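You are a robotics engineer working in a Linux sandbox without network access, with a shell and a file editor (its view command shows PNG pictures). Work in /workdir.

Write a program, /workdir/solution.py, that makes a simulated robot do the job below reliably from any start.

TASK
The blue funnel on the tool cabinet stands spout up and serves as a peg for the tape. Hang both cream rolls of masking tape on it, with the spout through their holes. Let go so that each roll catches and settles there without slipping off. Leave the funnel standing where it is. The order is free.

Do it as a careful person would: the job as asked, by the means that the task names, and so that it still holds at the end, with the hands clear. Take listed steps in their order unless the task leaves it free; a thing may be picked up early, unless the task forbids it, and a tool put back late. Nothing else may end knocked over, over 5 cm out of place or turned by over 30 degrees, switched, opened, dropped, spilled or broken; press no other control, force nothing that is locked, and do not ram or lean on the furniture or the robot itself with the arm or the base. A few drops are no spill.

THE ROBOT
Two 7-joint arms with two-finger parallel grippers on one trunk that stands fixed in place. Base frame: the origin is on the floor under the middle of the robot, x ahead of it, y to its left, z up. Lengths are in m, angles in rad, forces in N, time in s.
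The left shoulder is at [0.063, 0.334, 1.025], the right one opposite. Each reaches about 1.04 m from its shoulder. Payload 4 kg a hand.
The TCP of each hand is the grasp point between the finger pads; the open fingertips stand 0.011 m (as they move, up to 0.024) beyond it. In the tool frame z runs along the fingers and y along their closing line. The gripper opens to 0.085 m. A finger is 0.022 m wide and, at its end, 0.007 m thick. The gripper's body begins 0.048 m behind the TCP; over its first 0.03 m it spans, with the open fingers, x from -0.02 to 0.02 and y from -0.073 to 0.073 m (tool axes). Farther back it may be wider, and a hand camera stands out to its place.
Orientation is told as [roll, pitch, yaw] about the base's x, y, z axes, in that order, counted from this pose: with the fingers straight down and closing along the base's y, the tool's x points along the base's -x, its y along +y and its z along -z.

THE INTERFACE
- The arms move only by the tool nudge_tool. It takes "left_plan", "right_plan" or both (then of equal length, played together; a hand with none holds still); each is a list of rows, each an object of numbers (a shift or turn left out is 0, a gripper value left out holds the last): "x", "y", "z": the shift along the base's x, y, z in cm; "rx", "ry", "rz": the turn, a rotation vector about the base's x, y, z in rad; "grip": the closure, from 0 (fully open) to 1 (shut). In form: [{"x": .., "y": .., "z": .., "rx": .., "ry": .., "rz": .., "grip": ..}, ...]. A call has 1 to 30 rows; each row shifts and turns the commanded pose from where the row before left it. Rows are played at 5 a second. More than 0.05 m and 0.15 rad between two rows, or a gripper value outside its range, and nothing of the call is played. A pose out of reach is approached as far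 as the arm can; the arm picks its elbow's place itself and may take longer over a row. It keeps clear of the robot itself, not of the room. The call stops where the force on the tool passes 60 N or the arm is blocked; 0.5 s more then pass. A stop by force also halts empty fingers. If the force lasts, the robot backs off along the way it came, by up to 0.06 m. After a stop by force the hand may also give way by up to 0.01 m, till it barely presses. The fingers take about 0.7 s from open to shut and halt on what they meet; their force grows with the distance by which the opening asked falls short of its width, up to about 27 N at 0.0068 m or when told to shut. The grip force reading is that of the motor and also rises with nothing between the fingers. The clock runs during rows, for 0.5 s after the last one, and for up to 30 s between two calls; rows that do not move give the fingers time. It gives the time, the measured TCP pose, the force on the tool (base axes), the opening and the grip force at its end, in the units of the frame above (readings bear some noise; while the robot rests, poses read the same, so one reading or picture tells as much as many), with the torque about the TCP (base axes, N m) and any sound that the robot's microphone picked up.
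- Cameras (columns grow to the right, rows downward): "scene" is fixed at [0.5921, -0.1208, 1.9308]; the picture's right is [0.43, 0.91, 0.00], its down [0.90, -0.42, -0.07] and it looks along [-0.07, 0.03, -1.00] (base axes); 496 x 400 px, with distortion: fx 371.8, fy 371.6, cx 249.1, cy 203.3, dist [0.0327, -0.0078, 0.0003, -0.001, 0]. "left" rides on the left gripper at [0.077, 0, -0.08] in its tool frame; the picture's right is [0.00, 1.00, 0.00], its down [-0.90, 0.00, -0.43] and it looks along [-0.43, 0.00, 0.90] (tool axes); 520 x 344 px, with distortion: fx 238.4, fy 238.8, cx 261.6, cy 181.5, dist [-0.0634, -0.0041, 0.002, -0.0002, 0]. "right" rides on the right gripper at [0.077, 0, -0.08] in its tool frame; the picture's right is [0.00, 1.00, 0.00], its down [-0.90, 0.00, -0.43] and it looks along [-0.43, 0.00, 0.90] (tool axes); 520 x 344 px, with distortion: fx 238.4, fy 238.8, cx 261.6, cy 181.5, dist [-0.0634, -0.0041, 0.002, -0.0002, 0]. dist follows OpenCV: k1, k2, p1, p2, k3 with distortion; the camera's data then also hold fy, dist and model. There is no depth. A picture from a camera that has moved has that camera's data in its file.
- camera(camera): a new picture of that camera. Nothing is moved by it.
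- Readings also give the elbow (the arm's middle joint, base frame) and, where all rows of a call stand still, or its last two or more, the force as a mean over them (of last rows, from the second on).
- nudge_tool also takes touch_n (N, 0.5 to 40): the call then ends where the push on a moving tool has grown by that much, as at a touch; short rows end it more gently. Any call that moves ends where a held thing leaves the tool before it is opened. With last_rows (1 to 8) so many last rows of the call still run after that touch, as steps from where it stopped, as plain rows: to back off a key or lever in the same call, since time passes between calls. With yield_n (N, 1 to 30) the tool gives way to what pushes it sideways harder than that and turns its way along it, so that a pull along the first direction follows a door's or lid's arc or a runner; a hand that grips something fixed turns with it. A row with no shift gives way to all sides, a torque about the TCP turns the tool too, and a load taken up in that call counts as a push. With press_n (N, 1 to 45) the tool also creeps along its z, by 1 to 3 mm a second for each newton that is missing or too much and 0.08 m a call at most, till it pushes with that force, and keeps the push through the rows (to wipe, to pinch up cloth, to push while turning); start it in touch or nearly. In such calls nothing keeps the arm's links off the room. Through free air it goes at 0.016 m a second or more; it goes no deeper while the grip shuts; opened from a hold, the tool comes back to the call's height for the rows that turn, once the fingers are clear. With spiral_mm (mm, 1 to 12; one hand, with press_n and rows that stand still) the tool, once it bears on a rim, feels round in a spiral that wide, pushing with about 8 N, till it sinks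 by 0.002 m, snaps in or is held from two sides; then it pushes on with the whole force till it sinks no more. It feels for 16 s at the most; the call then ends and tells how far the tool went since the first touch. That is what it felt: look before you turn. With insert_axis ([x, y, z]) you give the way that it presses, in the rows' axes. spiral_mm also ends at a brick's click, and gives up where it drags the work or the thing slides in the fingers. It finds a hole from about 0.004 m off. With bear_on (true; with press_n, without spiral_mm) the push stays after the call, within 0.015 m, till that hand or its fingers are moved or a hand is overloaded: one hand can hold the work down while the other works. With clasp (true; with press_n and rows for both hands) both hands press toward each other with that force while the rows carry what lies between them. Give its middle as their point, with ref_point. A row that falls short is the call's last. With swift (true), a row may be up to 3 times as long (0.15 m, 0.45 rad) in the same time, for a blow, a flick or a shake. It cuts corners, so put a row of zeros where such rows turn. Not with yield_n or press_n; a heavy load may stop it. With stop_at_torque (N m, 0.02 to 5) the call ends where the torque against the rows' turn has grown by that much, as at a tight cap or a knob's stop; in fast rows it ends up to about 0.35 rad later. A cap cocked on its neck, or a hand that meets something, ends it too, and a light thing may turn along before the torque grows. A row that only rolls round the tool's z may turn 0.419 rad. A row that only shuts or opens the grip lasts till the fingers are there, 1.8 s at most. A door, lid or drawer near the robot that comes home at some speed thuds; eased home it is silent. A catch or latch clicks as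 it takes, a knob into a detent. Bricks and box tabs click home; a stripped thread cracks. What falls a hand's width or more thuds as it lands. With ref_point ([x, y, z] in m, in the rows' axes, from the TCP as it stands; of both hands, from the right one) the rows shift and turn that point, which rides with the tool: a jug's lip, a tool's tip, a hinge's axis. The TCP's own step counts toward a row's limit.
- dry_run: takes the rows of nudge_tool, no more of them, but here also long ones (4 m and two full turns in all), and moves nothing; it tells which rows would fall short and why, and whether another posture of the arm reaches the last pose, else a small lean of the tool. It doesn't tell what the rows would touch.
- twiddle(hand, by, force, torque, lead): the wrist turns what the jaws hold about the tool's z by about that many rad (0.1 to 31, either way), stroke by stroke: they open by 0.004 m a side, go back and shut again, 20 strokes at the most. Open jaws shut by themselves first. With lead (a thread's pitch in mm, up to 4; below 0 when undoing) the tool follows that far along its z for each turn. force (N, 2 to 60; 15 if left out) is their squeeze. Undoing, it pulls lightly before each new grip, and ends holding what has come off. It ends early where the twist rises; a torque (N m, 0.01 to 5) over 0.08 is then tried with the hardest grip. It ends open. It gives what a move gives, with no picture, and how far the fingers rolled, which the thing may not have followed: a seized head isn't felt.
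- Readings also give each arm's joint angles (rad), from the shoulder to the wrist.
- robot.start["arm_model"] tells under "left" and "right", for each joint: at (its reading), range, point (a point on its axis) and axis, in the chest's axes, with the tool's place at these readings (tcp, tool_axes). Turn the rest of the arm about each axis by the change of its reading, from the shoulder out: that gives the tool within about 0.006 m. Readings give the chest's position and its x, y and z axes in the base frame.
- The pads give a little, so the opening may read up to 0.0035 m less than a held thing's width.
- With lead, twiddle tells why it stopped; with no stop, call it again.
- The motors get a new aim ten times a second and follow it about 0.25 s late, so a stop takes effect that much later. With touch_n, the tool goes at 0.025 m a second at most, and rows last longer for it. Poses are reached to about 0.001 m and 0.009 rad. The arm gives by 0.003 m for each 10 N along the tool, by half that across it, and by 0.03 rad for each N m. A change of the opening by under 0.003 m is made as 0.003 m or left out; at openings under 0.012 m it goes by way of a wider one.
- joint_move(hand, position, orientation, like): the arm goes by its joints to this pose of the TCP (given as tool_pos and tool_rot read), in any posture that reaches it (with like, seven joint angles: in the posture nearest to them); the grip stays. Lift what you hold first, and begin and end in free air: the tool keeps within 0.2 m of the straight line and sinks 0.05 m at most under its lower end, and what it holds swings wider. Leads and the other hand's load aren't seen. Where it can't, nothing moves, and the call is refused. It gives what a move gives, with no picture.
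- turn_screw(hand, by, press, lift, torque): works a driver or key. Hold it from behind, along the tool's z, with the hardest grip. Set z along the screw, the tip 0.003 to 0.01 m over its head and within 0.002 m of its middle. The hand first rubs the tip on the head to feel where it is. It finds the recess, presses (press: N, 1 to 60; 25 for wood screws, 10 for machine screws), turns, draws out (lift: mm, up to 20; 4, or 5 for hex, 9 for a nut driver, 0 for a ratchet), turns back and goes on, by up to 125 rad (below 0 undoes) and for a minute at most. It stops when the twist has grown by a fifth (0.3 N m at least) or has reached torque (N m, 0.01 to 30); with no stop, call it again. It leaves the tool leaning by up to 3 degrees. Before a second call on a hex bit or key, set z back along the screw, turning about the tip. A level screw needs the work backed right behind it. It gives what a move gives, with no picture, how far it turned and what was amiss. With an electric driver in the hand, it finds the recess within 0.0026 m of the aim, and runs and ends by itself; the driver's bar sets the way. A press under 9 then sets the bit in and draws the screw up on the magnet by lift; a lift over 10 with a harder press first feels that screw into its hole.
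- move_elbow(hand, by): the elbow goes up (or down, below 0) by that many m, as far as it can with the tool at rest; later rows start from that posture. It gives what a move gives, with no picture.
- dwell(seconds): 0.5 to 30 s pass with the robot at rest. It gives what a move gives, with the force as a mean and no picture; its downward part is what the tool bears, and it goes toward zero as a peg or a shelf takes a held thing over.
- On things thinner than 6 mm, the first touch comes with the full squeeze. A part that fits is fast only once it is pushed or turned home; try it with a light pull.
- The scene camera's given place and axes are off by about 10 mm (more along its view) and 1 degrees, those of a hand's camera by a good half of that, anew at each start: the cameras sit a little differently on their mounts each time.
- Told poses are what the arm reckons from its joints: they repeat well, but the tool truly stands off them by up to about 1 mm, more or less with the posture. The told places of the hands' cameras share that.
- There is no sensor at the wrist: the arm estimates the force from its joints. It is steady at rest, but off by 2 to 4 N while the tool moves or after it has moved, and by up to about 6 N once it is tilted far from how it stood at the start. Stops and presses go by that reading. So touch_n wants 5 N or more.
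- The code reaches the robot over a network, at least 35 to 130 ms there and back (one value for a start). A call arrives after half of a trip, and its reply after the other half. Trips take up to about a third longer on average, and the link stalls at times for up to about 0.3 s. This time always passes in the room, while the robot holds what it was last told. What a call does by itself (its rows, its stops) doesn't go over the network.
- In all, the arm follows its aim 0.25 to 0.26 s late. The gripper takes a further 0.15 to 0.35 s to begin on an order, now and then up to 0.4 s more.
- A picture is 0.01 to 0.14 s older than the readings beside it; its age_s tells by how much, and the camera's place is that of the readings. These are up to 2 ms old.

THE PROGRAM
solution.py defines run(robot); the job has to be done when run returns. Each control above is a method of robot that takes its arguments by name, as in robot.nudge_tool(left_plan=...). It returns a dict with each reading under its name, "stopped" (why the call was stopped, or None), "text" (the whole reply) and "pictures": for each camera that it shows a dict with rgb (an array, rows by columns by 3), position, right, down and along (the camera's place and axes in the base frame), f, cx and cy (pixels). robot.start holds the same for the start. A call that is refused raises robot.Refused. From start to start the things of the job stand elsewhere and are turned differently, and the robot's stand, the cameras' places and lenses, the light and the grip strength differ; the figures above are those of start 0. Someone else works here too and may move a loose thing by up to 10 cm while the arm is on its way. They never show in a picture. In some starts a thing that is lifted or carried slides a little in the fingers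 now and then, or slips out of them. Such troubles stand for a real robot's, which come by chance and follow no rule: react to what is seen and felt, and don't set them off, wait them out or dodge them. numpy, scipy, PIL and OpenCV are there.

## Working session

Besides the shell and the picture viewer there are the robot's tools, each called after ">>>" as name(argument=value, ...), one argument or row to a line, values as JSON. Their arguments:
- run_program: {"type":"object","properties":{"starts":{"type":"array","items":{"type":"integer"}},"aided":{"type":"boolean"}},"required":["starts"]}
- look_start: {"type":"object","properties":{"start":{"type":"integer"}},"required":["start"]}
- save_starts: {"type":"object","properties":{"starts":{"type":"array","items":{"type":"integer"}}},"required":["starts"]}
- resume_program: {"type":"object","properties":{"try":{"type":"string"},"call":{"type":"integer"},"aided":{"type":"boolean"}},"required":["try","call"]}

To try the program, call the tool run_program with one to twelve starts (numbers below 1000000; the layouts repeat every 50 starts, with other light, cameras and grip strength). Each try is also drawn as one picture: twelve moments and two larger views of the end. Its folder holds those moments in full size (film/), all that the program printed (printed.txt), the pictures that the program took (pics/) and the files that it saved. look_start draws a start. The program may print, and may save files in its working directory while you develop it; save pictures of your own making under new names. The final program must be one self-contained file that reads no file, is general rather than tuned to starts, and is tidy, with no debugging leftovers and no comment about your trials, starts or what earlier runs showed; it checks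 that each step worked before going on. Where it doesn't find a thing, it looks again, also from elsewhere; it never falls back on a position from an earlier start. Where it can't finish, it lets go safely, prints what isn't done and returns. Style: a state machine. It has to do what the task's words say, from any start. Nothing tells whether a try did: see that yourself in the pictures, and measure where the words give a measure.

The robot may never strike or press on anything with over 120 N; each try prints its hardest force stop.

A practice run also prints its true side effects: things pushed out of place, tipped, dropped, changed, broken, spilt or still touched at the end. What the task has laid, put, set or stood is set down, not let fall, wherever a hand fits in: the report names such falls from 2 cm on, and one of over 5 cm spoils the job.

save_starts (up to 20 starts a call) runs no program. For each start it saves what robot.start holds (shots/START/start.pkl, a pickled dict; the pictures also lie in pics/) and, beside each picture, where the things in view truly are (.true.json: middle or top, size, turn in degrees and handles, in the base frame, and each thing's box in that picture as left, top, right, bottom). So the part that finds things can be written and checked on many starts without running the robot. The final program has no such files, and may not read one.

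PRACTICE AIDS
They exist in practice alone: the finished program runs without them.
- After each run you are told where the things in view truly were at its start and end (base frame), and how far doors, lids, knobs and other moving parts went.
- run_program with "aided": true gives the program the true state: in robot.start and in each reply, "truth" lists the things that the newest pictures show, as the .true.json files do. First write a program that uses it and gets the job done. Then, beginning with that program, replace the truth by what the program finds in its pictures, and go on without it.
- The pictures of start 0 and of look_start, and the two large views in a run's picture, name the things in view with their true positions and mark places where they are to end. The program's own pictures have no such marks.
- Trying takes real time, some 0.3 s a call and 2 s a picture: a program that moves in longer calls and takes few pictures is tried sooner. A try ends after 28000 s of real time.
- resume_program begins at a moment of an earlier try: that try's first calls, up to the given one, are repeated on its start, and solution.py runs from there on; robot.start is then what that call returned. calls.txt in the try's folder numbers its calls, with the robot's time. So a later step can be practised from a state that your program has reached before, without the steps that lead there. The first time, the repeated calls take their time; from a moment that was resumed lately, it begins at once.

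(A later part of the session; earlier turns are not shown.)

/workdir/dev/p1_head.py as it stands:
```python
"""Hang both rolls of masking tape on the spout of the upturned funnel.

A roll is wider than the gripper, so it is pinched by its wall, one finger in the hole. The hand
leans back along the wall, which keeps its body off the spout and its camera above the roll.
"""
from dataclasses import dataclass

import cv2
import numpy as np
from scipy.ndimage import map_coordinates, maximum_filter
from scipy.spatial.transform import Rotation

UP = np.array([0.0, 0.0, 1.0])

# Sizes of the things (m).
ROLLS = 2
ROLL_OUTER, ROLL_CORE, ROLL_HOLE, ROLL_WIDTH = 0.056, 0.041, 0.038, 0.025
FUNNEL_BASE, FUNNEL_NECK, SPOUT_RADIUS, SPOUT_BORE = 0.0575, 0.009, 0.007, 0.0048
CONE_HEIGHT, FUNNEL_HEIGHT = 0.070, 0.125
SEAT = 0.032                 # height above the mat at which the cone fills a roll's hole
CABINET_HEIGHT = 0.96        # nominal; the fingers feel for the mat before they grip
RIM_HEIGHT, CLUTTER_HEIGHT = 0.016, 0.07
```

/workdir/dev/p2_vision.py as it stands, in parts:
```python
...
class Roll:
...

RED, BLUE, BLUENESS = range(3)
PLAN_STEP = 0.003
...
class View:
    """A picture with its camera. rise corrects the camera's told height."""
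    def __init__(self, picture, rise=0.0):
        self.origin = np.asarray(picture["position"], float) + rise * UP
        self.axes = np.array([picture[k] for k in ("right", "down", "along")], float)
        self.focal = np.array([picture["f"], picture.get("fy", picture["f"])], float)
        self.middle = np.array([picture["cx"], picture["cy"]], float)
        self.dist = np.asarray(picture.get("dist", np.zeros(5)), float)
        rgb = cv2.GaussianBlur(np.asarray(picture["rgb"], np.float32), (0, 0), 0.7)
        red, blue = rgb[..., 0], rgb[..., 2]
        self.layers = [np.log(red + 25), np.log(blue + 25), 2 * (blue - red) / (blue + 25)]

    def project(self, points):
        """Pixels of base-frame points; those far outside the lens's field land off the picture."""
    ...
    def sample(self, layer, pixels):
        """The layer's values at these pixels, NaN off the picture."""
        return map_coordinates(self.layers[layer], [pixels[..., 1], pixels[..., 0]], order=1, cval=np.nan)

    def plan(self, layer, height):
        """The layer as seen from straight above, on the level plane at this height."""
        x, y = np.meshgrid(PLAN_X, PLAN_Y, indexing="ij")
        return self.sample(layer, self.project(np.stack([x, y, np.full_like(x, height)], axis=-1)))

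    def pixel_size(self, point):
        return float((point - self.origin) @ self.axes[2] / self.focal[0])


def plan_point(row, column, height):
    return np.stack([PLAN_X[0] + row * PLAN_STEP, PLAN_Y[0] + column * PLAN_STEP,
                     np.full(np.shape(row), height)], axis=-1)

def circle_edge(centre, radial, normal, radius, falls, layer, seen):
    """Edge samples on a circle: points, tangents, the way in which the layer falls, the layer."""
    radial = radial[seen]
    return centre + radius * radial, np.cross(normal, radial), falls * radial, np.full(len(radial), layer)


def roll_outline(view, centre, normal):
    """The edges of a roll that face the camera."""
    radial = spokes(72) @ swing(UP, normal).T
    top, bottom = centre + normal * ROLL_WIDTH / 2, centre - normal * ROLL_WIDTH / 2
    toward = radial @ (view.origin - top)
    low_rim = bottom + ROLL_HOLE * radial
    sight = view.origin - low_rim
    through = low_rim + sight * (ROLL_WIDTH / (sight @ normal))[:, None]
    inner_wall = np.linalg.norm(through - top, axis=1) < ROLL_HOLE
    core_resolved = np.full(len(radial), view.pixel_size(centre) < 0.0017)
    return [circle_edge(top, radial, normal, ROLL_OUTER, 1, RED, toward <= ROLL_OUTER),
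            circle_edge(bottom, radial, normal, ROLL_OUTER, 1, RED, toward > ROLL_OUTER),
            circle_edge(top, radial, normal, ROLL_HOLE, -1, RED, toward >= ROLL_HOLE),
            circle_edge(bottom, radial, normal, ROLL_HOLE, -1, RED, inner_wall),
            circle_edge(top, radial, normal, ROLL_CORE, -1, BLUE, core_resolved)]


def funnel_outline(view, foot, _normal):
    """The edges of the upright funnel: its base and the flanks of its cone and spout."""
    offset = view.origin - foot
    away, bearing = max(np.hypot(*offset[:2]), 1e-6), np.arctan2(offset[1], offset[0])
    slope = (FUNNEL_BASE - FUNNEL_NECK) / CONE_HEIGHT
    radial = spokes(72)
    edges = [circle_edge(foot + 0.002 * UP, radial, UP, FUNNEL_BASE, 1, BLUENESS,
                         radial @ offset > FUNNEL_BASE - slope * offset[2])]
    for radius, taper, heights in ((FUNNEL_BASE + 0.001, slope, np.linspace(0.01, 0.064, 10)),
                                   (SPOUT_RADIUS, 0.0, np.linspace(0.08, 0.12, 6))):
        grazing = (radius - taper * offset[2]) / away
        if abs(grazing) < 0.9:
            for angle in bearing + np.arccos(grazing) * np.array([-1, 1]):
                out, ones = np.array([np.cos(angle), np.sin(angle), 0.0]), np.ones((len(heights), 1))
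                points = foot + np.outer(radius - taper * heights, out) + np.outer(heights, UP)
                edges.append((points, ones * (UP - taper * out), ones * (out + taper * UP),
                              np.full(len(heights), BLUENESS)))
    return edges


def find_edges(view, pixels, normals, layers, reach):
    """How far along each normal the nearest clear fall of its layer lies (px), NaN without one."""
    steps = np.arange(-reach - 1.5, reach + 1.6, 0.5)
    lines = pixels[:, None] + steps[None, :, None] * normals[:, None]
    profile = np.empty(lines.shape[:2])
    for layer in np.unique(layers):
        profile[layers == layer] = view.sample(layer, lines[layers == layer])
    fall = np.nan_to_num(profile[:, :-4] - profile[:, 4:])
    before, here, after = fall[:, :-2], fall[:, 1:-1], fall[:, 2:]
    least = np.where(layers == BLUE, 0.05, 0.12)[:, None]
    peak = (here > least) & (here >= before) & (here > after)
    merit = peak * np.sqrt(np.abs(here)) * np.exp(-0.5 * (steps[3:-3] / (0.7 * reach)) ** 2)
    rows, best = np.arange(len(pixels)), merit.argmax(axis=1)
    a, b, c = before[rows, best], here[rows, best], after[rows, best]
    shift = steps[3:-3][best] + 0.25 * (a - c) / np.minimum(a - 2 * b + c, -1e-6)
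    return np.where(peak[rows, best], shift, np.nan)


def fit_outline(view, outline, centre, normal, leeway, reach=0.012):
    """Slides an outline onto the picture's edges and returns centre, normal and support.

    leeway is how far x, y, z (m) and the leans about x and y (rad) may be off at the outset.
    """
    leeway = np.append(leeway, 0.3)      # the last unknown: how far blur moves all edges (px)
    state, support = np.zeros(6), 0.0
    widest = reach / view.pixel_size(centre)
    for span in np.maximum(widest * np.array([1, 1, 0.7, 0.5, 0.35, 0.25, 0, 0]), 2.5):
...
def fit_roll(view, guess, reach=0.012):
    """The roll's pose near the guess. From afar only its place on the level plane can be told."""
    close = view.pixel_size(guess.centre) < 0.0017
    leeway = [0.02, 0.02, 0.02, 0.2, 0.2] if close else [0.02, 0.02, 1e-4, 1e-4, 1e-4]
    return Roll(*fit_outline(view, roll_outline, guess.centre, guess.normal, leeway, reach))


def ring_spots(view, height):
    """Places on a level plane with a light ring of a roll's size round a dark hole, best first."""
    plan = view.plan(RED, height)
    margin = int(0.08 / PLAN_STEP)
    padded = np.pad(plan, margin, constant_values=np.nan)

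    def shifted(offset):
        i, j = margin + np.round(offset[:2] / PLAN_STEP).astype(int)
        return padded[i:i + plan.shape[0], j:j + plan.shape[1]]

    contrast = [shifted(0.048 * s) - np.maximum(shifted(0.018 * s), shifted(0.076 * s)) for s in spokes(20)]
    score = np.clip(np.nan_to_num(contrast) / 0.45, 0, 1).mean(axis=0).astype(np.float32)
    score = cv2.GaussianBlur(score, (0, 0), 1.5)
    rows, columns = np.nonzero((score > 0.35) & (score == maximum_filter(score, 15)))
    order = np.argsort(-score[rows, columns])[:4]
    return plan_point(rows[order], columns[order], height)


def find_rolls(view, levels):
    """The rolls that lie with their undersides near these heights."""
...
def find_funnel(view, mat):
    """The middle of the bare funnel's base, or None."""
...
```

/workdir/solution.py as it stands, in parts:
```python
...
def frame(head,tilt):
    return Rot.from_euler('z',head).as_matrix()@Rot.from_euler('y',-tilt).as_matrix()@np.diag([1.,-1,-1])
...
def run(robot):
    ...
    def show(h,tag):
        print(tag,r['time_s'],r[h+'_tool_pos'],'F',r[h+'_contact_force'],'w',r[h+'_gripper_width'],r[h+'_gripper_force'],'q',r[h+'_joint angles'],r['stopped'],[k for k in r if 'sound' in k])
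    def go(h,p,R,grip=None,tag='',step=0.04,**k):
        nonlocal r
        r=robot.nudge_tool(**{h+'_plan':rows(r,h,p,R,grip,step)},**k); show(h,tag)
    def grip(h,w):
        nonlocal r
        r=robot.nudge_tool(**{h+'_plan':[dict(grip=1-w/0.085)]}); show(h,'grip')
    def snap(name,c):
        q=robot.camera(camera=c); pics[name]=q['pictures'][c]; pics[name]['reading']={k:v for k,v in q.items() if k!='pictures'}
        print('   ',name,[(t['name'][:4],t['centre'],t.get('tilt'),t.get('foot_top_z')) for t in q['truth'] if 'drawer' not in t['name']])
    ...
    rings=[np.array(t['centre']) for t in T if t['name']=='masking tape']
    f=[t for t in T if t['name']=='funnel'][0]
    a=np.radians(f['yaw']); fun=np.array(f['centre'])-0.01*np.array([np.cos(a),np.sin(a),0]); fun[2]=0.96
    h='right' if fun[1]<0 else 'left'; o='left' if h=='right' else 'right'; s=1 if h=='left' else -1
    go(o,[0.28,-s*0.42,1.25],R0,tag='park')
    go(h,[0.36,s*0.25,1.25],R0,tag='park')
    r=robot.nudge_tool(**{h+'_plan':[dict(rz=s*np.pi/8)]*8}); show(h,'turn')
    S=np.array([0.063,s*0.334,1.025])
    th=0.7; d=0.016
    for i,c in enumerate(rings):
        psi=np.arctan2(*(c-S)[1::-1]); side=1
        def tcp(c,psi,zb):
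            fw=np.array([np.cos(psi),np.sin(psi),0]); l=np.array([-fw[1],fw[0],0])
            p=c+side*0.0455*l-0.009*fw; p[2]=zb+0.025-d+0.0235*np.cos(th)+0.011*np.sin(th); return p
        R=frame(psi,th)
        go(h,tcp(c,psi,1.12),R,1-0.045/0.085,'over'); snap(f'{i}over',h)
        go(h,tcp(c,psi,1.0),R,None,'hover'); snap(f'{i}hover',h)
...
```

```bash
cd /workdir; cat > dev/t2.py <<'EOF'
import sys,json,pickle,time
exec(open('dev/p1_head.py').read()+open('dev/p2_vision.py').read())
def axis(f):
    a=np.radians(f['yaw']); return np.array(f['centre'])-0.01*np.array([np.cos(a),np.sin(a),0])
np.set_printoptions(precision=1,suppress=True)
P=pickle.load(open('runs/004_start0/pics.pkl','rb'))
ims=[]
def draw(im,v,edges,col):
    for p,*_ in edges:
        for u in v.project(p): cv2.circle(im,tuple(int(x) for x in (u*2+0.5).round()),1,col,-1)
for n,p in P.items():
    T=p['reading']['truth']; v=View(p)
    rings=[np.array(t['centre']) for t in T if t['name']=='masking tape']; f=[axis(t) for t in T if t['name']=='funnel']
    im=cv2.resize(p['rgb'][:,:,::-1].copy(),None,fx=2,fy=2)
    rs=find_rolls(v,[0.96,0.992,1.017]); fu=find_funnel(v,0.96)
    held=[fit_roll(v,Roll(r+[0.005,-0.005,0.004],UP)) for r in rings if r[2]>1.01]
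    print(n,[(str(1000*min((r.centre-x for x in rings),key=np.linalg.norm)),round(r.support,2),round(float(np.degrees(r.lean)),1)) for r in rs+held], None if fu is None else 1000*(fu-f[0])[:2])
    for r in rs+held: draw(im,v,roll_outline(v,r.centre,r.normal),(0,0,255))
    if fu is not None: draw(im,v,funnel_outline(v,fu,UP),(0,255,0))
    if n in ('0hover','1carry','1up2','end'): ims.append(im)
cv2.imwrite('m.png',np.vstack([np.hstack(ims[:2]),np.hstack(ims[2:])]))
EOF
python3 dev/t2.py
```

```text
0over [('[ 4.8  1.8 -4.5]', 0.64, 1.2), ('[ 6.3  3.4 -1.9]', 0.49, 3.7)] [3.9 4.9]
0hover [('[ 3.6  2.2 -6.2]', 0.61, 0.8)] [0.7 4.5]
0down [] None
0grip [] None
0lift [('[ 3.6  2.4 -6.2]', 0.54, 0.7)] [-0.   4.3]
0lift2 [('[ 4.9  1.7 -4.1]', 0.64, 1.2)] [3.9 5.1]
0carry [] None
0carry_s [('[-5.9 -6.8 32.5]', 1.0, 0.0), ('[-6.3 -7.7  0.5]', 0.43, 0.0)] None
0lower [] None
0lower0.012 [] None
0lower0.009 [] None
0rel [] [5.5 3.6]
0up [] None
0up2 [] None
1over [('[ 4.   5.9 -2. ]', 0.52, 3.8)] None
1hover [('[ 3.   4.7 -4.9]', 0.71, 1.0)] None
1down [('[ 3.1  4.5 -8. ]', 0.44, 3.4)] None
1grip [] None
1lift [] None
1lift2 [('[-1.8  2.2 -1.1]', 0.19, 29.8)] None
1carry [('[ 1.5 -0.  11.1]', 0.19, 7.7)] None
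1carry_s [('[ 19.7 -10.6 -88.5]', 0.44, 0.0), ('[-6.3 -7.7  0.5]', 0.44, 0.0), ('[-4.6 -2.8  4. ]', 0.58, 0.0)] None
1lower [('[1.4 0.6 0.9]', 0.2, 21.6)] [ 10.3 -15.7]
1lower0.006 [('[ 6.   1.1 17.4]', 0.25, 2.4)] None
1rel [('[ 4.8  3.1 -6. ]', 0.69, 0.9)] None
1up [('[ 5.8  3.7 -9.2]', 0.52, 4.9)] None
1up2 [('[5.6 4.7 2.3]', 0.55, 14.3)] None
end [('[12.7  1.7 -8.3]', 0.86, 2.2)] None
end_s [('[-6.8 -6.5  0.5]', 1.0, 0.0), ('[-8.3 -3.2 24.5]', 0.92, 0.0)] None
```

View /workdir/m.png

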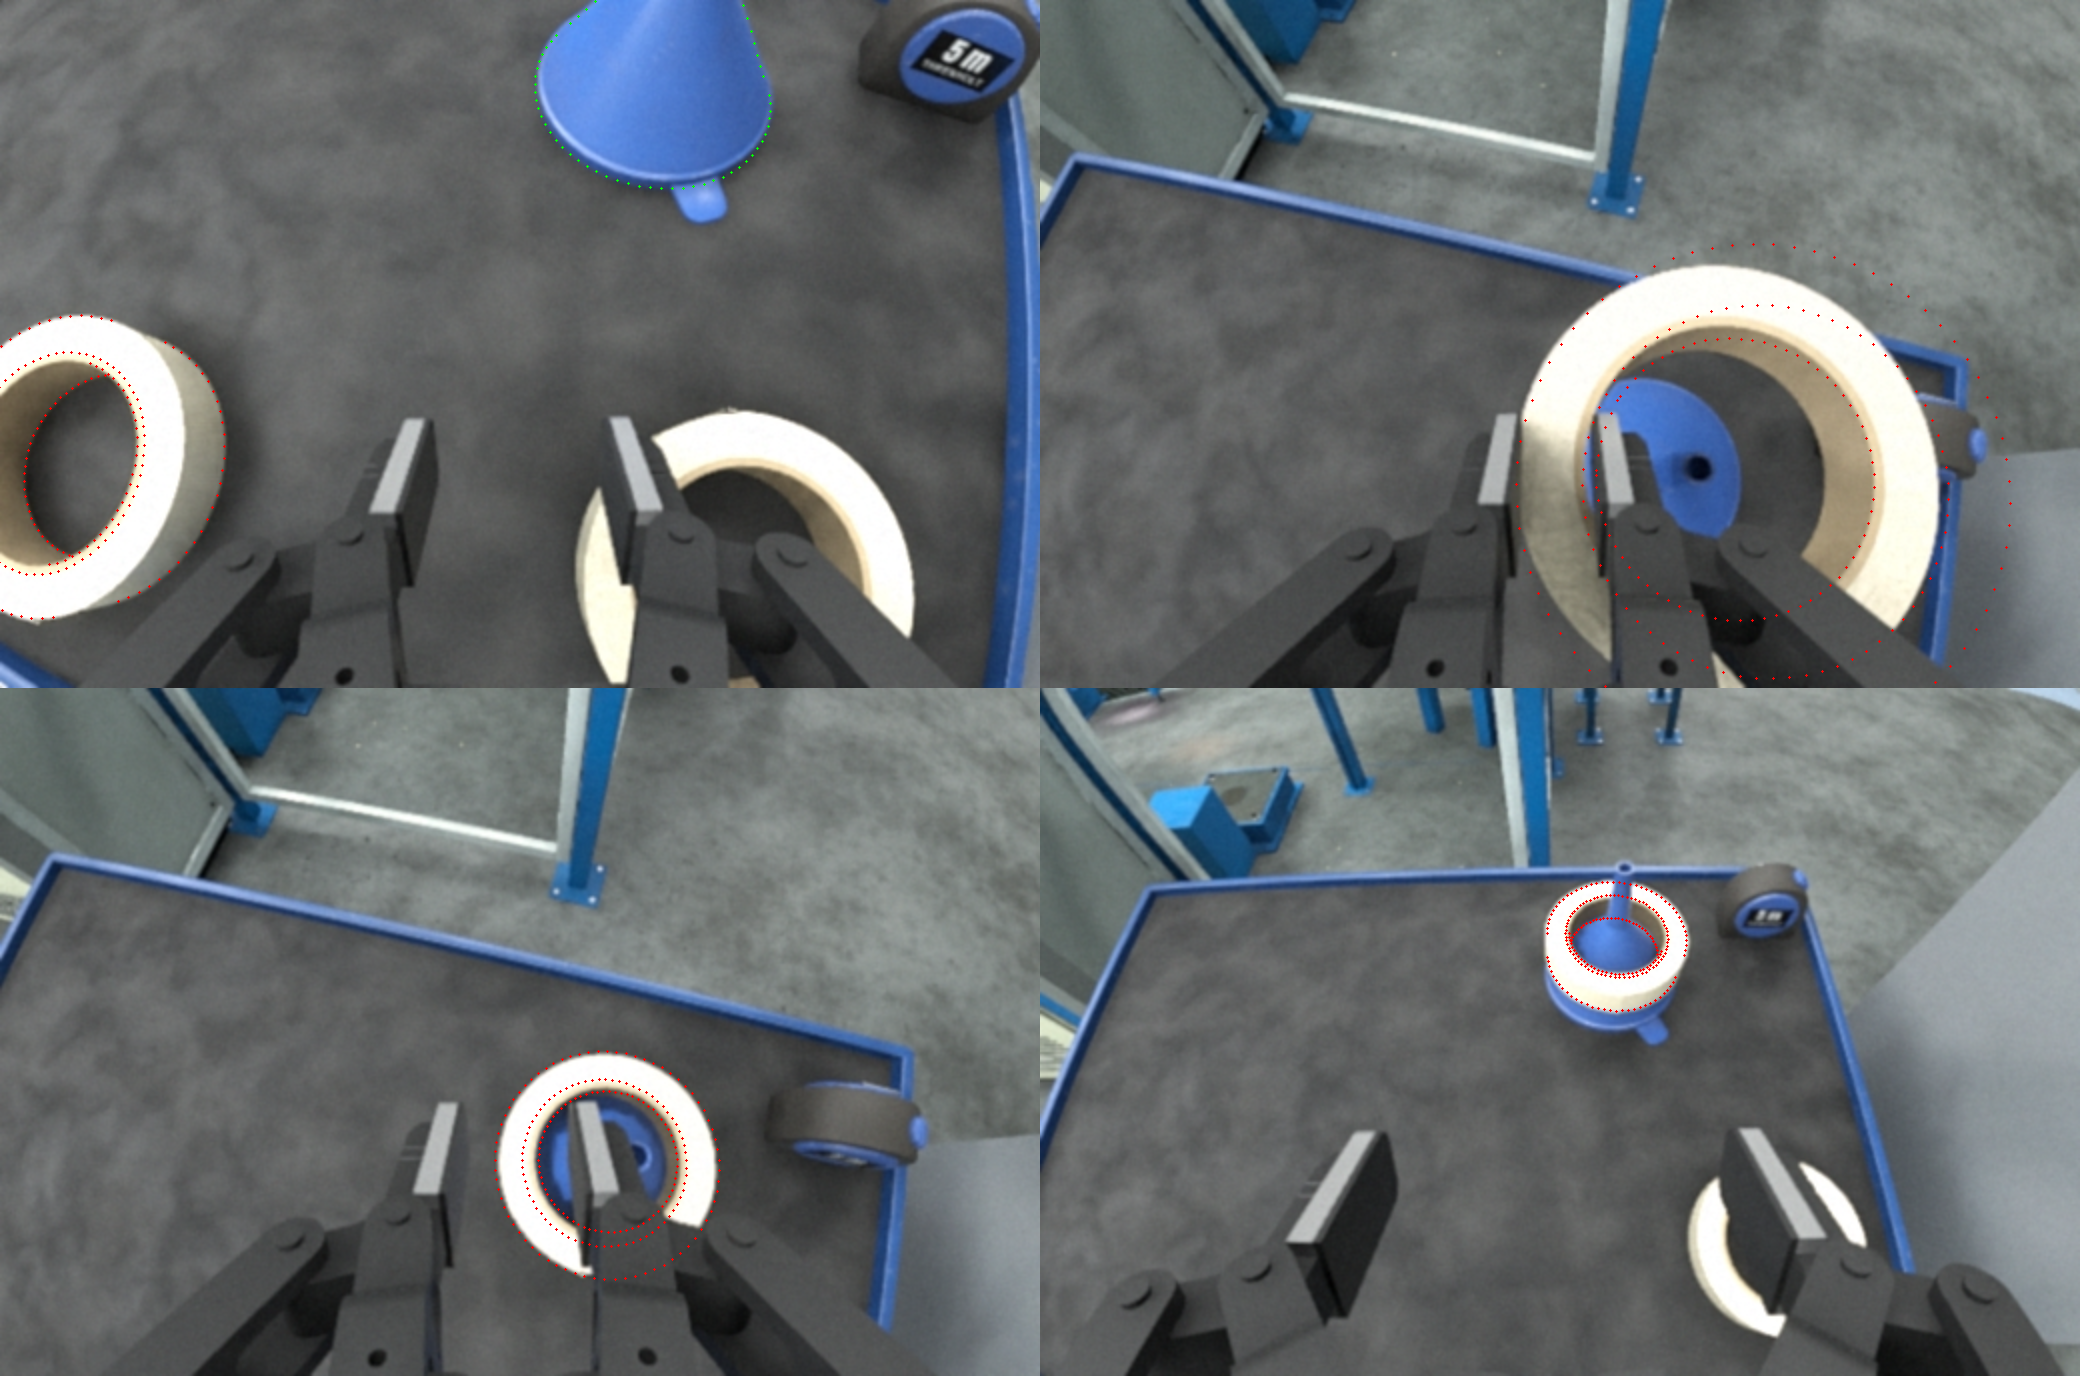

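```bash
cd /workdir; python3 - <<'EOF'
s=open('dev/p2_vision.py').read()
s=s.replace("RED, BLUE, BLUENESS = range(3)","LIGHT, WARMTH, BLUENESS = range(3)")
s=s.replace("self.layers = [np.log(red + 25), np.log(blue + 25), 2 * (blue - red) / (blue + 25)]",
"self.layers = [np.log(red + 25), 2 * np.log((red + 25) / (blue + 25)), 2 * (blue - red) / (blue + 25)]")
a=s.index("    core_resolved ="); b=s.index("def funnel_outline")
s=s[:a]+'''    close = view.is_close(centre)
    hole_layer = WARMTH if close else LIGHT
    return [circle_edge(top, radial, normal, ROLL_OUTER, 1, LIGHT, toward <= ROLL_OUTER),
            circle_edge(bottom, radial, normal, ROLL_OUTER, 1, LIGHT, toward > ROLL_OUTER),
            circle_edge(top, radial, normal, ROLL_HOLE, -1, hole_layer, toward >= ROLL_HOLE),
            circle_edge(bottom, radial, normal, ROLL_HOLE, -1, hole_layer, inner_wall),
            circle_edge(top, radial, normal, ROLL_CORE, 1, WARMTH, np.full(len(radial), close))]


'''+s[b:]
s=s.replace('''self.axes[2] / self.focal[0])
''','''self.axes[2] / self.focal[0])

    def is_close(self, point):
        """Whether a roll's card core is more than a blur there."""
        return self.pixel_size(point) < 0.0014
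''')
a=s.index("def find_edges"); b=s.index("def fit_outline")
s=s[:a]+'''def find_edges(view, pixels, normals, layers, reach):
    """How far along each normal a clear fall of its layer lies (px), NaN where there is none."""
    steps = np.arange(-reach - 1.5, reach + 1.6, 0.5)
    sideways = normals[:, ::-1] * [1, -1]
    lines = (pixels[:, None, None] + np.array([-1, 0, 1])[:, None, None] * sideways[:, None, None]
             + steps[:, None] * normals[:, None, None])
    profile = np.empty(lines.shape[:3])
    for layer in np.unique(layers):
        profile[layers == layer] = view.sample(layer, lines[layers == layer])
    fall = np.nan_to_num((profile[..., :-4] - profile[..., 4:]).mean(axis=1))
    askew = np.abs(profile[:, 0] - profile[:, 2])[:, 3:-3]
    before, here, after = fall[:, :-2], fall[:, 1:-1], fall[:, 2:]
    peak = (here > 0.06) & (here >= before) & (here > after) & (askew < 0.6 * here)
    merit = peak * np.clip(here, 0, 0.5) * np.exp(-0.5 * (steps[3:-3] / reach) ** 2)
    rows, best = np.arange(len(pixels)), merit.argmax(axis=1)
    a, b, c = before[rows, best], here[rows, best], after[rows, best]
    shift = steps[3:-3][best] + 0.25 * (a - c) / np.minimum(a - 2 * b + c, -1e-6)
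    return np.where(peak[rows, best], shift, np.nan)


'''+s[b:]
s=s.replace("close = view.pixel_size(guess.centre) < 0.0017\n    leeway = [0.02, 0.02, 0.02, 0.2, 0.2] if close else","leeway = [0.02, 0.02, 0.02, 0.1, 0.1] if view.is_close(guess.centre) else")
s=s.replace("view.plan(RED","view.plan(LIGHT")
open('dev/p2_vision.py','w').write(s)
EOF
python3 dev/t2.py
```

```text
0over [('[ 4.5  3.1 -6.1]', 0.73, 2.5), ('[ 6.1  0.9 -8.8]', 0.55, 8.7)] [4.  4.9]
0hover [('[ 3.7  2.2 -6.3]', 0.63, 1.7), ('[10.7 10.9 -6. ]', 0.42, 0.8)] [1.1 4.7]
0down [] None
0grip [] None
0lift [('[ 3.7  2.3 -6.2]', 0.56, 1.6)] [1.1 4.9]
0lift2 [('[ 4.6  2.7 -5.4]', 0.76, 2.4)] [4.  5.2]
0carry [] None
0carry_s [('[-5.9 -6.7 32.5]', 1.0, 0.0), ('[-6.3 -7.6  0.5]', 0.42, 0.0)] None
0lower [] None
0lower0.012 [] None
0lower0.009 [] None
0rel [] [5.5 3.6]
0up [] None
0up2 [] None
1over [('[ 4.6  5.5 -4.9]', 0.55, 11.8)] None
1hover [('[ 3.4  4.3 -5.4]', 0.67, 1.9)] None
1down [('[ 2.9  3.9 -5.1]', 0.62, 1.7)] None
1grip [('[ 2.7  4.3 -6.9]', 0.62, 1.1)] None
1lift [('[ 3.1  4.3 -5.8]', 0.64, 1.5)] None
1lift2 [('[ 2.6  3.8 -6.1]', 0.61, 1.8)] None
1carry [('[ 4.2  3.3 -5.6]', 0.61, 1.4)] None
1carry_s [('[-5.  -1.4 32.5]', 0.43, 0.0), ('[ 19.7 -10.6 -88.5]', 0.43, 0.0), ('[-4.6 -2.8  4. ]', 0.53, 0.0)] None
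1lower [('[ 4.7  3.4 -5. ]', 0.62, 2.1), ('[ 0.2  2.8 11.6]', 0.22, 9.2)] [ 10.4 -15.7]
1lower0.006 [('[ 4.7  3.5 -5.5]', 0.59, 2.4), ('[ 3.7  3.9 -3.5]', 0.55, 2.8)] None
1rel [('[ 4.7  3.  -5.1]', 0.58, 1.7)] None
1up [('[ 4.9  3.  -4.7]', 0.7, 2.1)] None
1up2 [('[ 5.5  4.1 -1.3]', 0.71, 3.0)] None
end [('[ 6.9  2.8 -0.5]', 0.77, 0.0), ('[9.6 1.5 0.4]', 0.41, 2.6)] None
end_s [('[-6.8 -6.5  0.5]', 1.0, 0.0), ('[-8.3 -3.2 24.5]', 0.93, 0.0)] None
```

View /workdir/m.png

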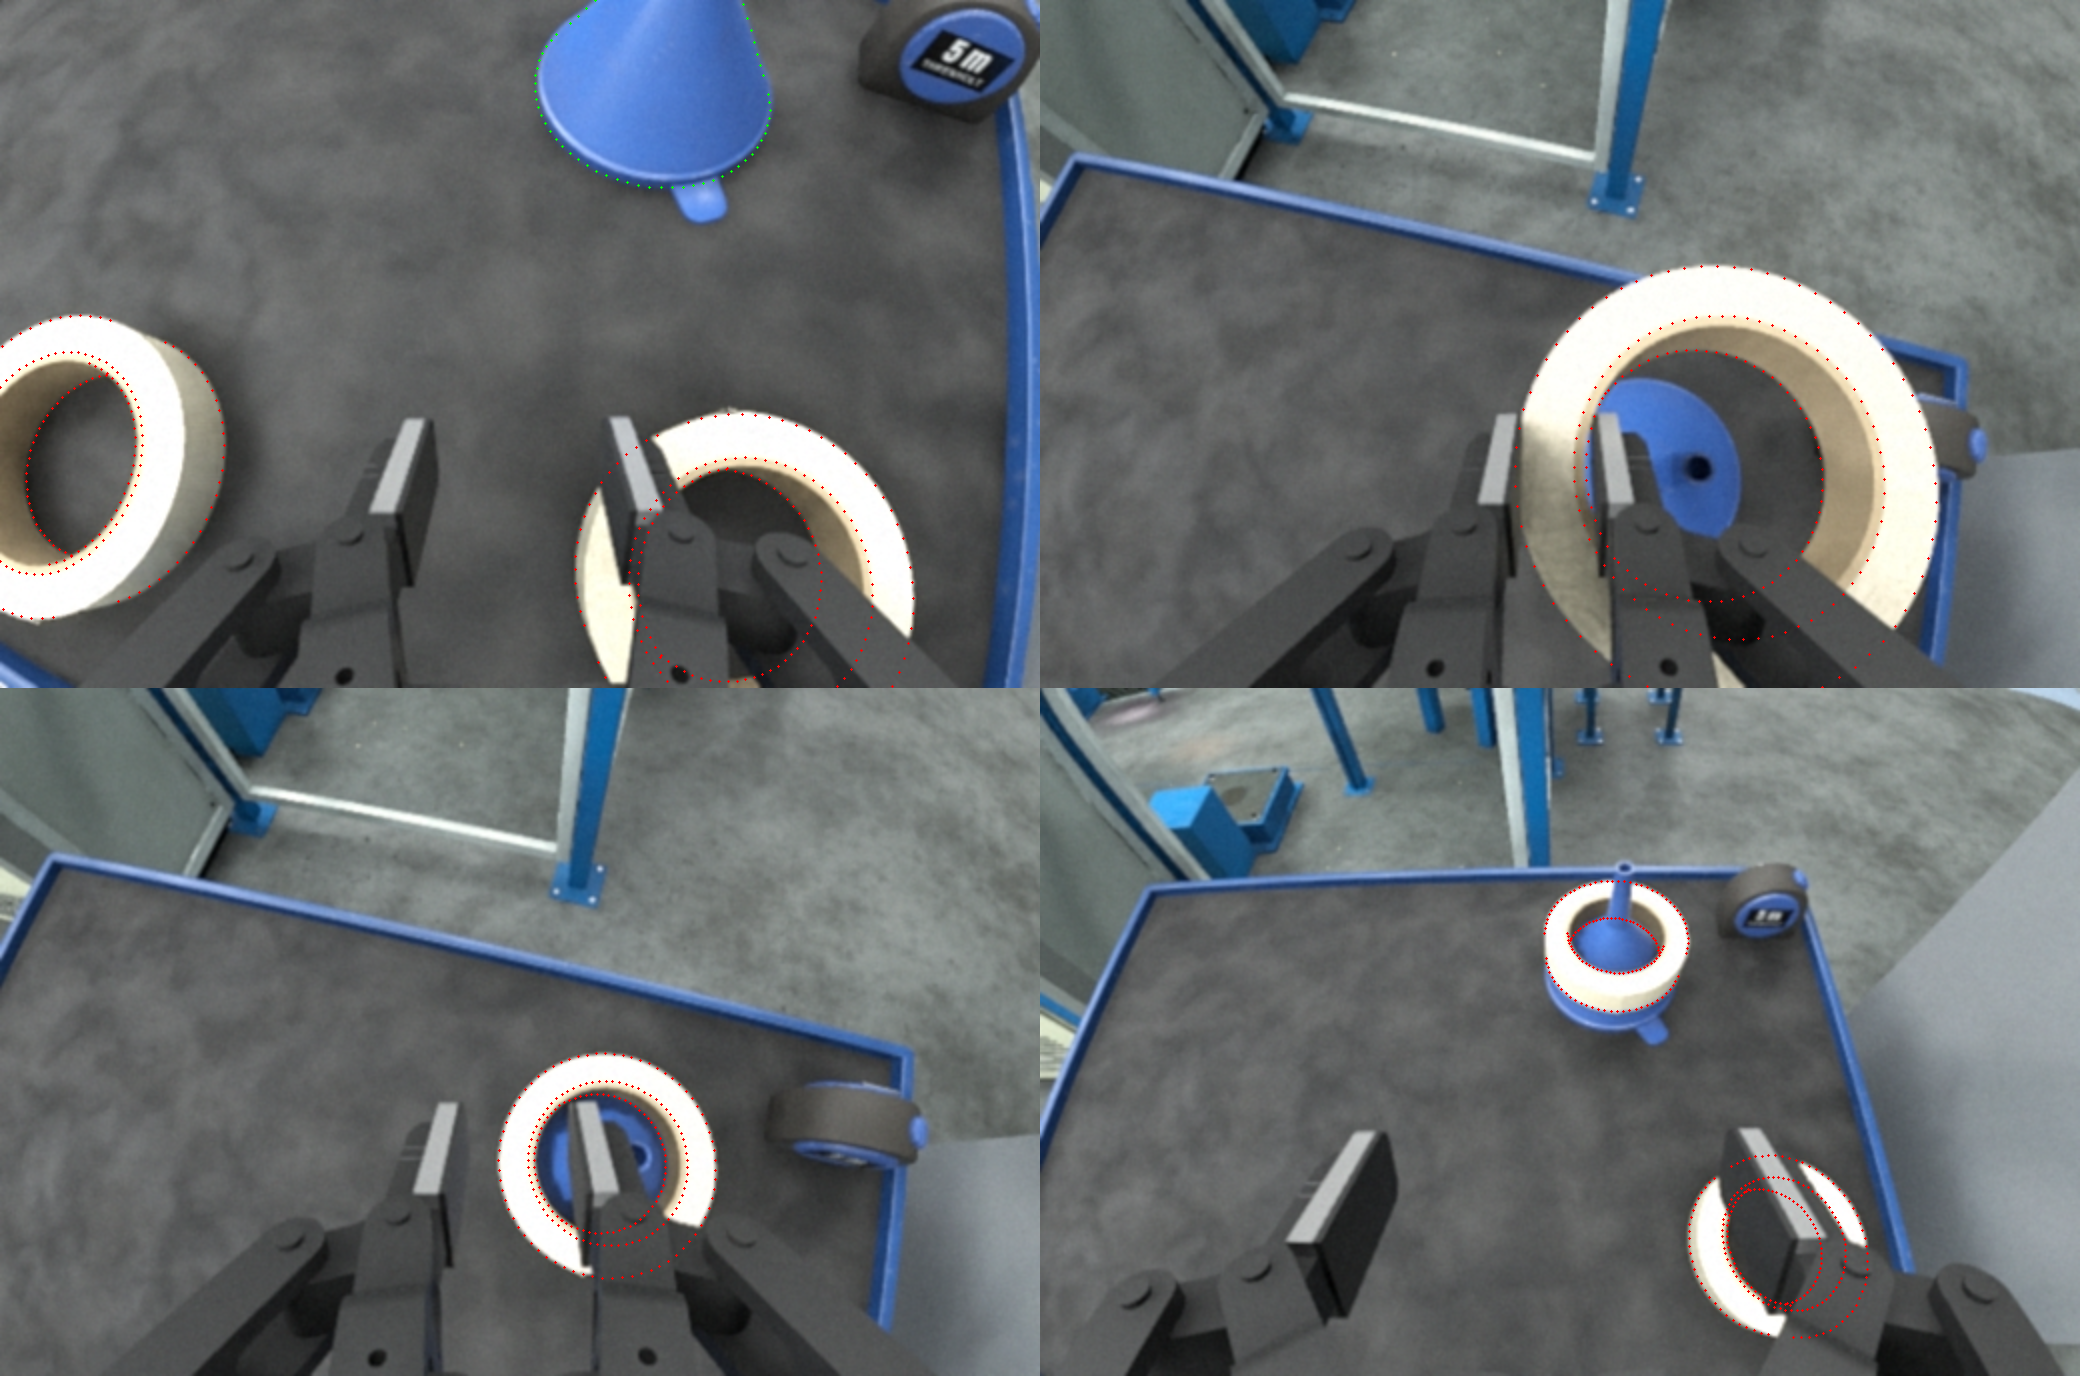

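```bash
cd /workdir; python3 - <<'EOF'
s=open('solution.py').read()
a=s.index("    th=0.7; d=0.016")
s=s[:a]+'''    th=0.7
    def tcp(c,psi,zb,d,th=0.7,side=1):
        fw=np.array([np.cos(psi),np.sin(psi),0]); l=np.array([-fw[1],fw[0],0])
        p=c+side*0.0455*l-0.009*fw; p[2]=zb+0.025-d+0.0235*np.cos(th)+0.011*np.sin(th); return p
    def still(n=2):
        nonlocal r
        r=robot.nudge_tool(**{h+'_plan':[dict(x=0)]*n}); show(h,'still')
    def ring(i):
        q=robot.camera(camera='scene'); return [np.array(t['centre']) for t in q['truth'] if t['name']=='masking tape'][i]
    for i,c in enumerate(rings):
        psi=np.arctan2(*(c-S)[1::-1]); R=frame(psi,th); d=0.014
        go(h,tcp(c,psi,1.12,d),R,1-0.05/0.085,'over')
        go(h,tcp(c,psi,1.0,d),R,None,'hover'); still(6); snap('h',h)
        c=min([np.array(t['centre']) for t in pics['h']['reading']['truth'] if t['name']=='masking tape'],key=lambda x:np.linalg.norm(x-c))
        psi=np.arctan2(*(c-S)[1::-1]); R=frame(psi,th)
        go(h,tcp(c,psi,1.0,d),R,None,'hover')
        for step,tn in ([(0.001,5),(0.002,6),(0.004,6),(0.001,8)] if i==0 else [(0.0012,6)]):
            go(h,tcp(c,psi,0.975,0.025),R,None,'down',step=0.005,touch_n=10)
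            go(h,tcp(c,psi,0.948,0.025),R,None,f'touch {step} {tn} expect {tcp(c,psi,0.96,0.025)[2]:.4f}',step=step,touch_n=tn)
            if step==0.001 and tn==5: print(r['text'])
            still()
        go(h,tcp(c,psi,0.96,d),R,None,'up',step=0.004); still()
        grip(h,0); snap(f'{i}grip',h)
        go(h,tcp(c,psi,0.99,d),R,None,'lift',step=0.01); snap(f'{i}lift',h)
        go(h,tcp(c,psi,1.105,d),R,None,'lift2',step=0.03)
        psi=np.arctan2(*(fun-S)[1::-1]); R=frame(psi,th)
        for back in (0.2,0.15):
            go(h,tcp(fun,psi,1.105,d)-back*np.array([np.cos(psi),np.sin(psi),0]),R,None,'sight',step=0.03); still(1); snap(f'{i}sight{back}',h)
        go(h,tcp(fun,psi,1.105,d),R,None,'carry',step=0.03); still(1); snap(f'{i}carry',h)
        seat=0.96+0.032+0.0255*i
        go(h,tcp(fun,psi,seat+0.03,d),R,None,'lower',step=0.01); still(1); snap(f'{i}lower',h)
        go(h,tcp(fun,psi,seat+[0.008,0.003][i],d),R,None,'lower',step=0.003); still(1); snap(f'{i}low',h)
        grip(h,0.026); snap(f'{i}rel',h)
        go(h,tcp(fun,psi,seat+0.04,d),R,None,'up',step=0.005); snap(f'{i}up',h)
        go(h,tcp(fun,psi,1.105,d),R,None,'up2',step=0.03)
        go(h,tcp(fun,psi,1.105,d)-0.1*np.array([np.cos(psi),np.sin(psi),0]),R,0,'insp',step=0.03); still(1); snap(f'{i}insp',h)
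    go(h,[0.55,-0.1,1.2],frame(0,0.9),0,'end'); snap('end',h); snap('end_s','scene')
    pickle.dump(pics,open('pics.pkl','wb'))
'''
open('solution.py','w').write(s)
EOF
```

```text
(no output)
```

>>> run_program(
  starts=[6,7],
  aided=true,
)

```text
start 6: the program ran to its end; ended at 116 s after 91 calls; force stops 0; side effects: none; picture: runs/005_start6/film.png
truly, at the start (base frame, m): masking tape middle [0.53, -0.17, 0.972], turned 146.0 degrees; funnel middle [0.711, -0.126, 1.022], turned -146.0 degrees; masking tape middle [0.516, 0.2, 0.972], turned 58.0 degrees; top tool cabinet drawer middle [0.568, -0.05, 0.863], slid to 0.0 (shut 0.0, open 0.375)
truly, at the end (base frame, m): masking tape middle [0.72, -0.121, 1.007], turned 139.0 degrees; funnel middle [0.711, -0.126, 1.022], turned -146.0 degrees; masking tape middle [0.718, -0.121, 1.032], turned 24.0 degrees; top tool cabinet drawer middle [0.568, -0.05, 0.863], slid to 0.0 (shut 0.0, open 0.375); tape measure middle [0.829, -0.121, 0.993], turned -90.0 degrees; second tool cabinet drawer middle [0.568, -0.05, 0.755], slid to 0.0 (shut 0.0, open 0.375)
truly, parts that move: top tool cabinet drawer slides from 0 (shut) to 375 (open) mm: 0 at the start, 0 to 0 on the way, 0 at the end; second tool cabinet drawer slides from 0 (shut) to 375 (open) mm: 0 at the start, 0 to 0 on the way, 0 at the end; third tool cabinet drawer slides from 0 (shut) to 375 (open) mm: 0 at the start, 0 to 0 on the way, 0 at the end; fourth tool cabinet drawer slides from 0 (shut) to 375 (open) mm: 0 at the start, 0 to 0 on the way, 0 at the end
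funn', [0.711, -0.126, 1.022], 0, [0.96, 1.085]), ('mask', [0.718, -0.121, 1.061], 0, [1.048, 1.074]), ('tape', [0.829, -0.121, 0.993], 1, [0.96, 1.027])]
lower 105.2 [0.697, -0.08, 1.0559] F [0.2, -1.3, 0.3] w 0.0191 33.0 q [0.454, 0.466, 0.089, 1.454, 0.014, 0.524, -0.082] None []
still 106.0 [0.6971, -0.0801, 1.056] F [0.3, -1.4, -0.1] w 0.0191 33.3 q [0.454, 0.468, 0.091, 1.454, 0.014, 0.525, -0.082] None []
    1low [('mask', [0.72, -0.121, 1.007], 1, [0.993, 1.02]), ('funn', [0.711, -0.126, 1.022], 0, [0.96, 1.085]), ('mask', [0.719, -0.121, 1.033], 0, [1.02, 1.046]), ('tape', [0.829, -0.121, 0.993], 1, [0.96, 1.027])]
grip 107.2 [0.6963, -0.08, 1.0564] F [-1.1, -0.8, 0.9] w 0.0265 0.2 q [0.461, 0.466, 0.098, 1.456, 0.017, 0.525, -0.094] None []
    1rel [('mask', [0.72, -0.121, 1.007], 1, [0.993, 1.02]), ('funn', [0.711, -0.126, 1.022], 0, [0.96, 1.085]), ('mask', [0.718, -0.121, 1.032], 1, [1.018, 1.045]), ('tape', [0.829, -0.121, 0.993], 1, [0.96, 1.027])]
up 109.5 [0.6961, -0.0801, 1.0928] F [0.1, -1.1, 1.5] w 0.0265 0.2 q [0.468, 0.44, 0.117, 1.377, -0.016, 0.628, -0.054] None []
    1up [('mask', [0.72, -0.121, 1.007], 1, [0.993, 1.02]), ('funn', [0.711, -0.126, 1.022], 0, [0.96, 1.085]), ('mask', [0.718, -0.121, 1.032], 1, [1.018, 1.045]), ('tape', [0.829, -0.121, 0.993], 1, [0.96, 1.027])]
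up2 110.7 [0.6967, -0.0801, 1.1406] F [-0.9, 0.2, 1.7] w 0.0265 0.0 q [0.473, 0.422, 0.122, 1.25, -0.009, 0.775, -0.066] None []
insp 112.8 [0.6022, -0.1106, 1.1411] F [0.2, -0.2, 2.1] w 0.0853 0.0 q [0.524, 0.182, 0.127, 1.587, 0.063, 0.675, -0.126] None []
still 113.6 [0.6031, -0.1109, 1.1413] F [-0.9, -0.1, 1.3] w 0.0853 0.2 q [0.522, 0.183, 0.127, 1.585, 0.059, 0.675, -0.122] None []
    1insp [('mask', [0.72, -0.121, 1.007], 1, [0.993, 1.02]), ('funn', [0.711, -0.126, 1.022], 0, [0.96, 1.085]), ('mask', [0.718, -0.121, 1.032], 1, [1.018, 1.045]), ('tape', [0.829, -0.121, 0.993], 1, [0.96, 1.027])]
end 115.4 [0.5499, -0.1001, 1.1995] F [0.1, -0.9, 1.0] w 0.0853 0.1 q [0.895, 0.063, 0.164, 1.674, 0.775, 0.827, -1.107] None []
    end [('mask', [0.72, -0.121, 1.007], 1, [0.993, 1.02]), ('funn', [0.711, -0.126, 1.022], 0, [0.96, 1.085]), ('mask', [0.718, -0.121, 1.032], 1, [1.018, 1.045]), ('tape', [0.829, -0.121, 0.993], 1, [0.96, 1.027])]
    end_s [('mask', [0.72, -0.121, 1.007], 1, [0.993, 1.02]), ('funn', [0.711, -0.126, 1.022], 0, [0.96, 1.085]), ('mask', [0.718, -0.121, 1.032], 1, [1.018, 1.045]), ('tape', [0.829, -0.121, 0.993], 1, [0.96, 1.027])]

start 7: the program ran to its end; ended at 105 s after 91 calls; force stops 0; side effects: none; picture: runs/005_start7/film.png
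truly, at the start (base frame, m): masking tape middle [0.622, -0.037, 0.972], turned 129.0 degrees; funnel middle [0.793, 0.15, 1.022], turned -155.0 degrees; masking tape middle [0.594, 0.215, 0.972], turned 32.0 degrees; top tool cabinet drawer middle [0.618, -0.05, 0.863], slid to 0.0 (shut 0.0, open 0.375)
truly, at the end (base frame, m): masking tape middle [0.801, 0.153, 1.005], turned 144.0 degrees; funnel middle [0.792, 0.15, 1.022], turned -154.0 degrees; masking tape middle [0.801, 0.155, 1.03], turned 30.0 degrees; top tool cabinet drawer middle [0.618, -0.05, 0.863], slid to 0.0 (shut 0.0, open 0.375); tape measure middle [0.879, -0.02, 0.993], turned -90.0 degrees
truly, parts that move: top tool cabinet drawer slides from 0 (shut) to 375 (open) mm: 0 at the start, 0 to 0 on the way, 0 at the end; second tool cabinet drawer slides from 0 (shut) to 375 (open) mm: 0 at the start, 0 to 0 on the way, 0 at the end; third tool cabinet drawer slides from 0 (shut) to 375 (open) mm: 0 at the start, 0 to 0 on the way, 0 at the end
1lower [('mask', [0.8, 0.153, 1.005], 3, [0.99, 1.02]), ('funn', [0.792, 0.15, 1.022], 0, [0.96, 1.085]), ('mask', [0.802, 0.154, 1.06], 1, [1.047, 1.074]), ('tape', [0.879, -0.02, 0.993], 1, [0.96, 1.027])]
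lower 93.7 [0.8035, 0.2006, 1.0558] F [1.7, 1.5, -0.5] w 0.018 23.7 q [0.173, 0.634, 0.047, 1.166, -0.141, 0.649, 0.178] None []
still 94.4 [0.8036, 0.2006, 1.0561] F [1.9, 1.4, -0.5] w 0.018 24.2 q [0.173, 0.634, 0.047, 1.164, -0.141, 0.649, 0.178] None []
    1low [('mask', [0.8, 0.153, 1.005], 2, [0.99, 1.02]), ('funn', [0.792, 0.15, 1.022], 0, [0.96, 1.085]), ('mask', [0.801, 0.154, 1.033], 0, [1.02, 1.046]), ('tape', [0.879, -0.02, 0.993], 1, [0.96, 1.027])]
grip 95.6 [0.8036, 0.2006, 1.0563] F [1.5, 0.6, 0.0] w 0.0259 0.2 q [0.173, 0.634, 0.047, 1.164, -0.141, 0.649, 0.178] None []
    1rel [('mask', [0.801, 0.153, 1.005], 2, [0.99, 1.02]), ('funn', [0.792, 0.15, 1.022], 0, [0.96, 1.085]), ('mask', [0.801, 0.155, 1.03], 2, [1.015, 1.046]), ('tape', [0.879, -0.02, 0.993], 1, [0.96, 1.027])]
up 97.8 [0.804, 0.2004, 1.0937] F [0.0, -0.1, -1.7] w 0.0259 0.0 q [0.169, 0.618, 0.051, 1.073, -0.141, 0.757, 0.166] None []
    1up [('mask', [0.801, 0.153, 1.005], 2, [0.99, 1.02]), ('funn', [0.792, 0.15, 1.022], 0, [0.96, 1.085]), ('mask', [0.801, 0.155, 1.03], 2, [1.015, 1.046]), ('tape', [0.879, -0.02, 0.993], 1, [0.96, 1.027])]
up2 98.8 [0.8034, 0.2001, 1.1417] F [2.3, 0.7, -3.0] w 0.0259 0.1 q [0.178, 0.613, 0.066, 0.927, -0.124, 0.909, 0.141] None []
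insp 100.3 [0.7069, 0.2249, 1.1405] F [0.8, -0.8, -1.5] w 0.0852 0.1 q [0.145, 0.353, 0.035, 1.356, -0.138, 0.742, 0.188] None []
still 101.1 [0.7073, 0.2247, 1.1401] F [0.4, 0.5, -2.1] w 0.0852 0.1 q [0.147, 0.354, 0.035, 1.353, -0.138, 0.744, 0.188] None []
    1insp [('mask', [0.801, 0.153, 1.005], 2, [0.99, 1.02]), ('funn', [0.792, 0.15, 1.022], 0, [0.96, 1.085]), ('mask', [0.801, 0.155, 1.03], 2, [1.015, 1.046]), ('tape', [0.879, -0.02, 0.993], 1, [0.96, 1.027])]
end 104.5 [0.5516, -0.1, 1.2001] F [0.8, 0.8, -2.3] w 0.0852 0.0 q [1.237, 0.456, 0.339, 1.161, 0.651, 1.07, -1.15] None []
    end [('mask', [0.801, 0.153, 1.005], 2, [0.99, 1.02]), ('funn', [0.792, 0.15, 1.022], 0, [0.96, 1.085]), ('mask', [0.801, 0.155, 1.03], 2, [1.015, 1.046]), ('tape', [0.879, -0.02, 0.993], 1, [0.96, 1.027])]
    end_s [('mask', [0.801, 0.153, 1.005], 2, [0.99, 1.02]), ('funn', [0.792, 0.15, 1.022], 0, [0.96, 1.085]), ('mask', [0.801, 0.155, 1.03], 2, [1.015, 1.046]), ('tape', [0.879, -0.02, 0.993], 1, [0.96, 1.027])]
```

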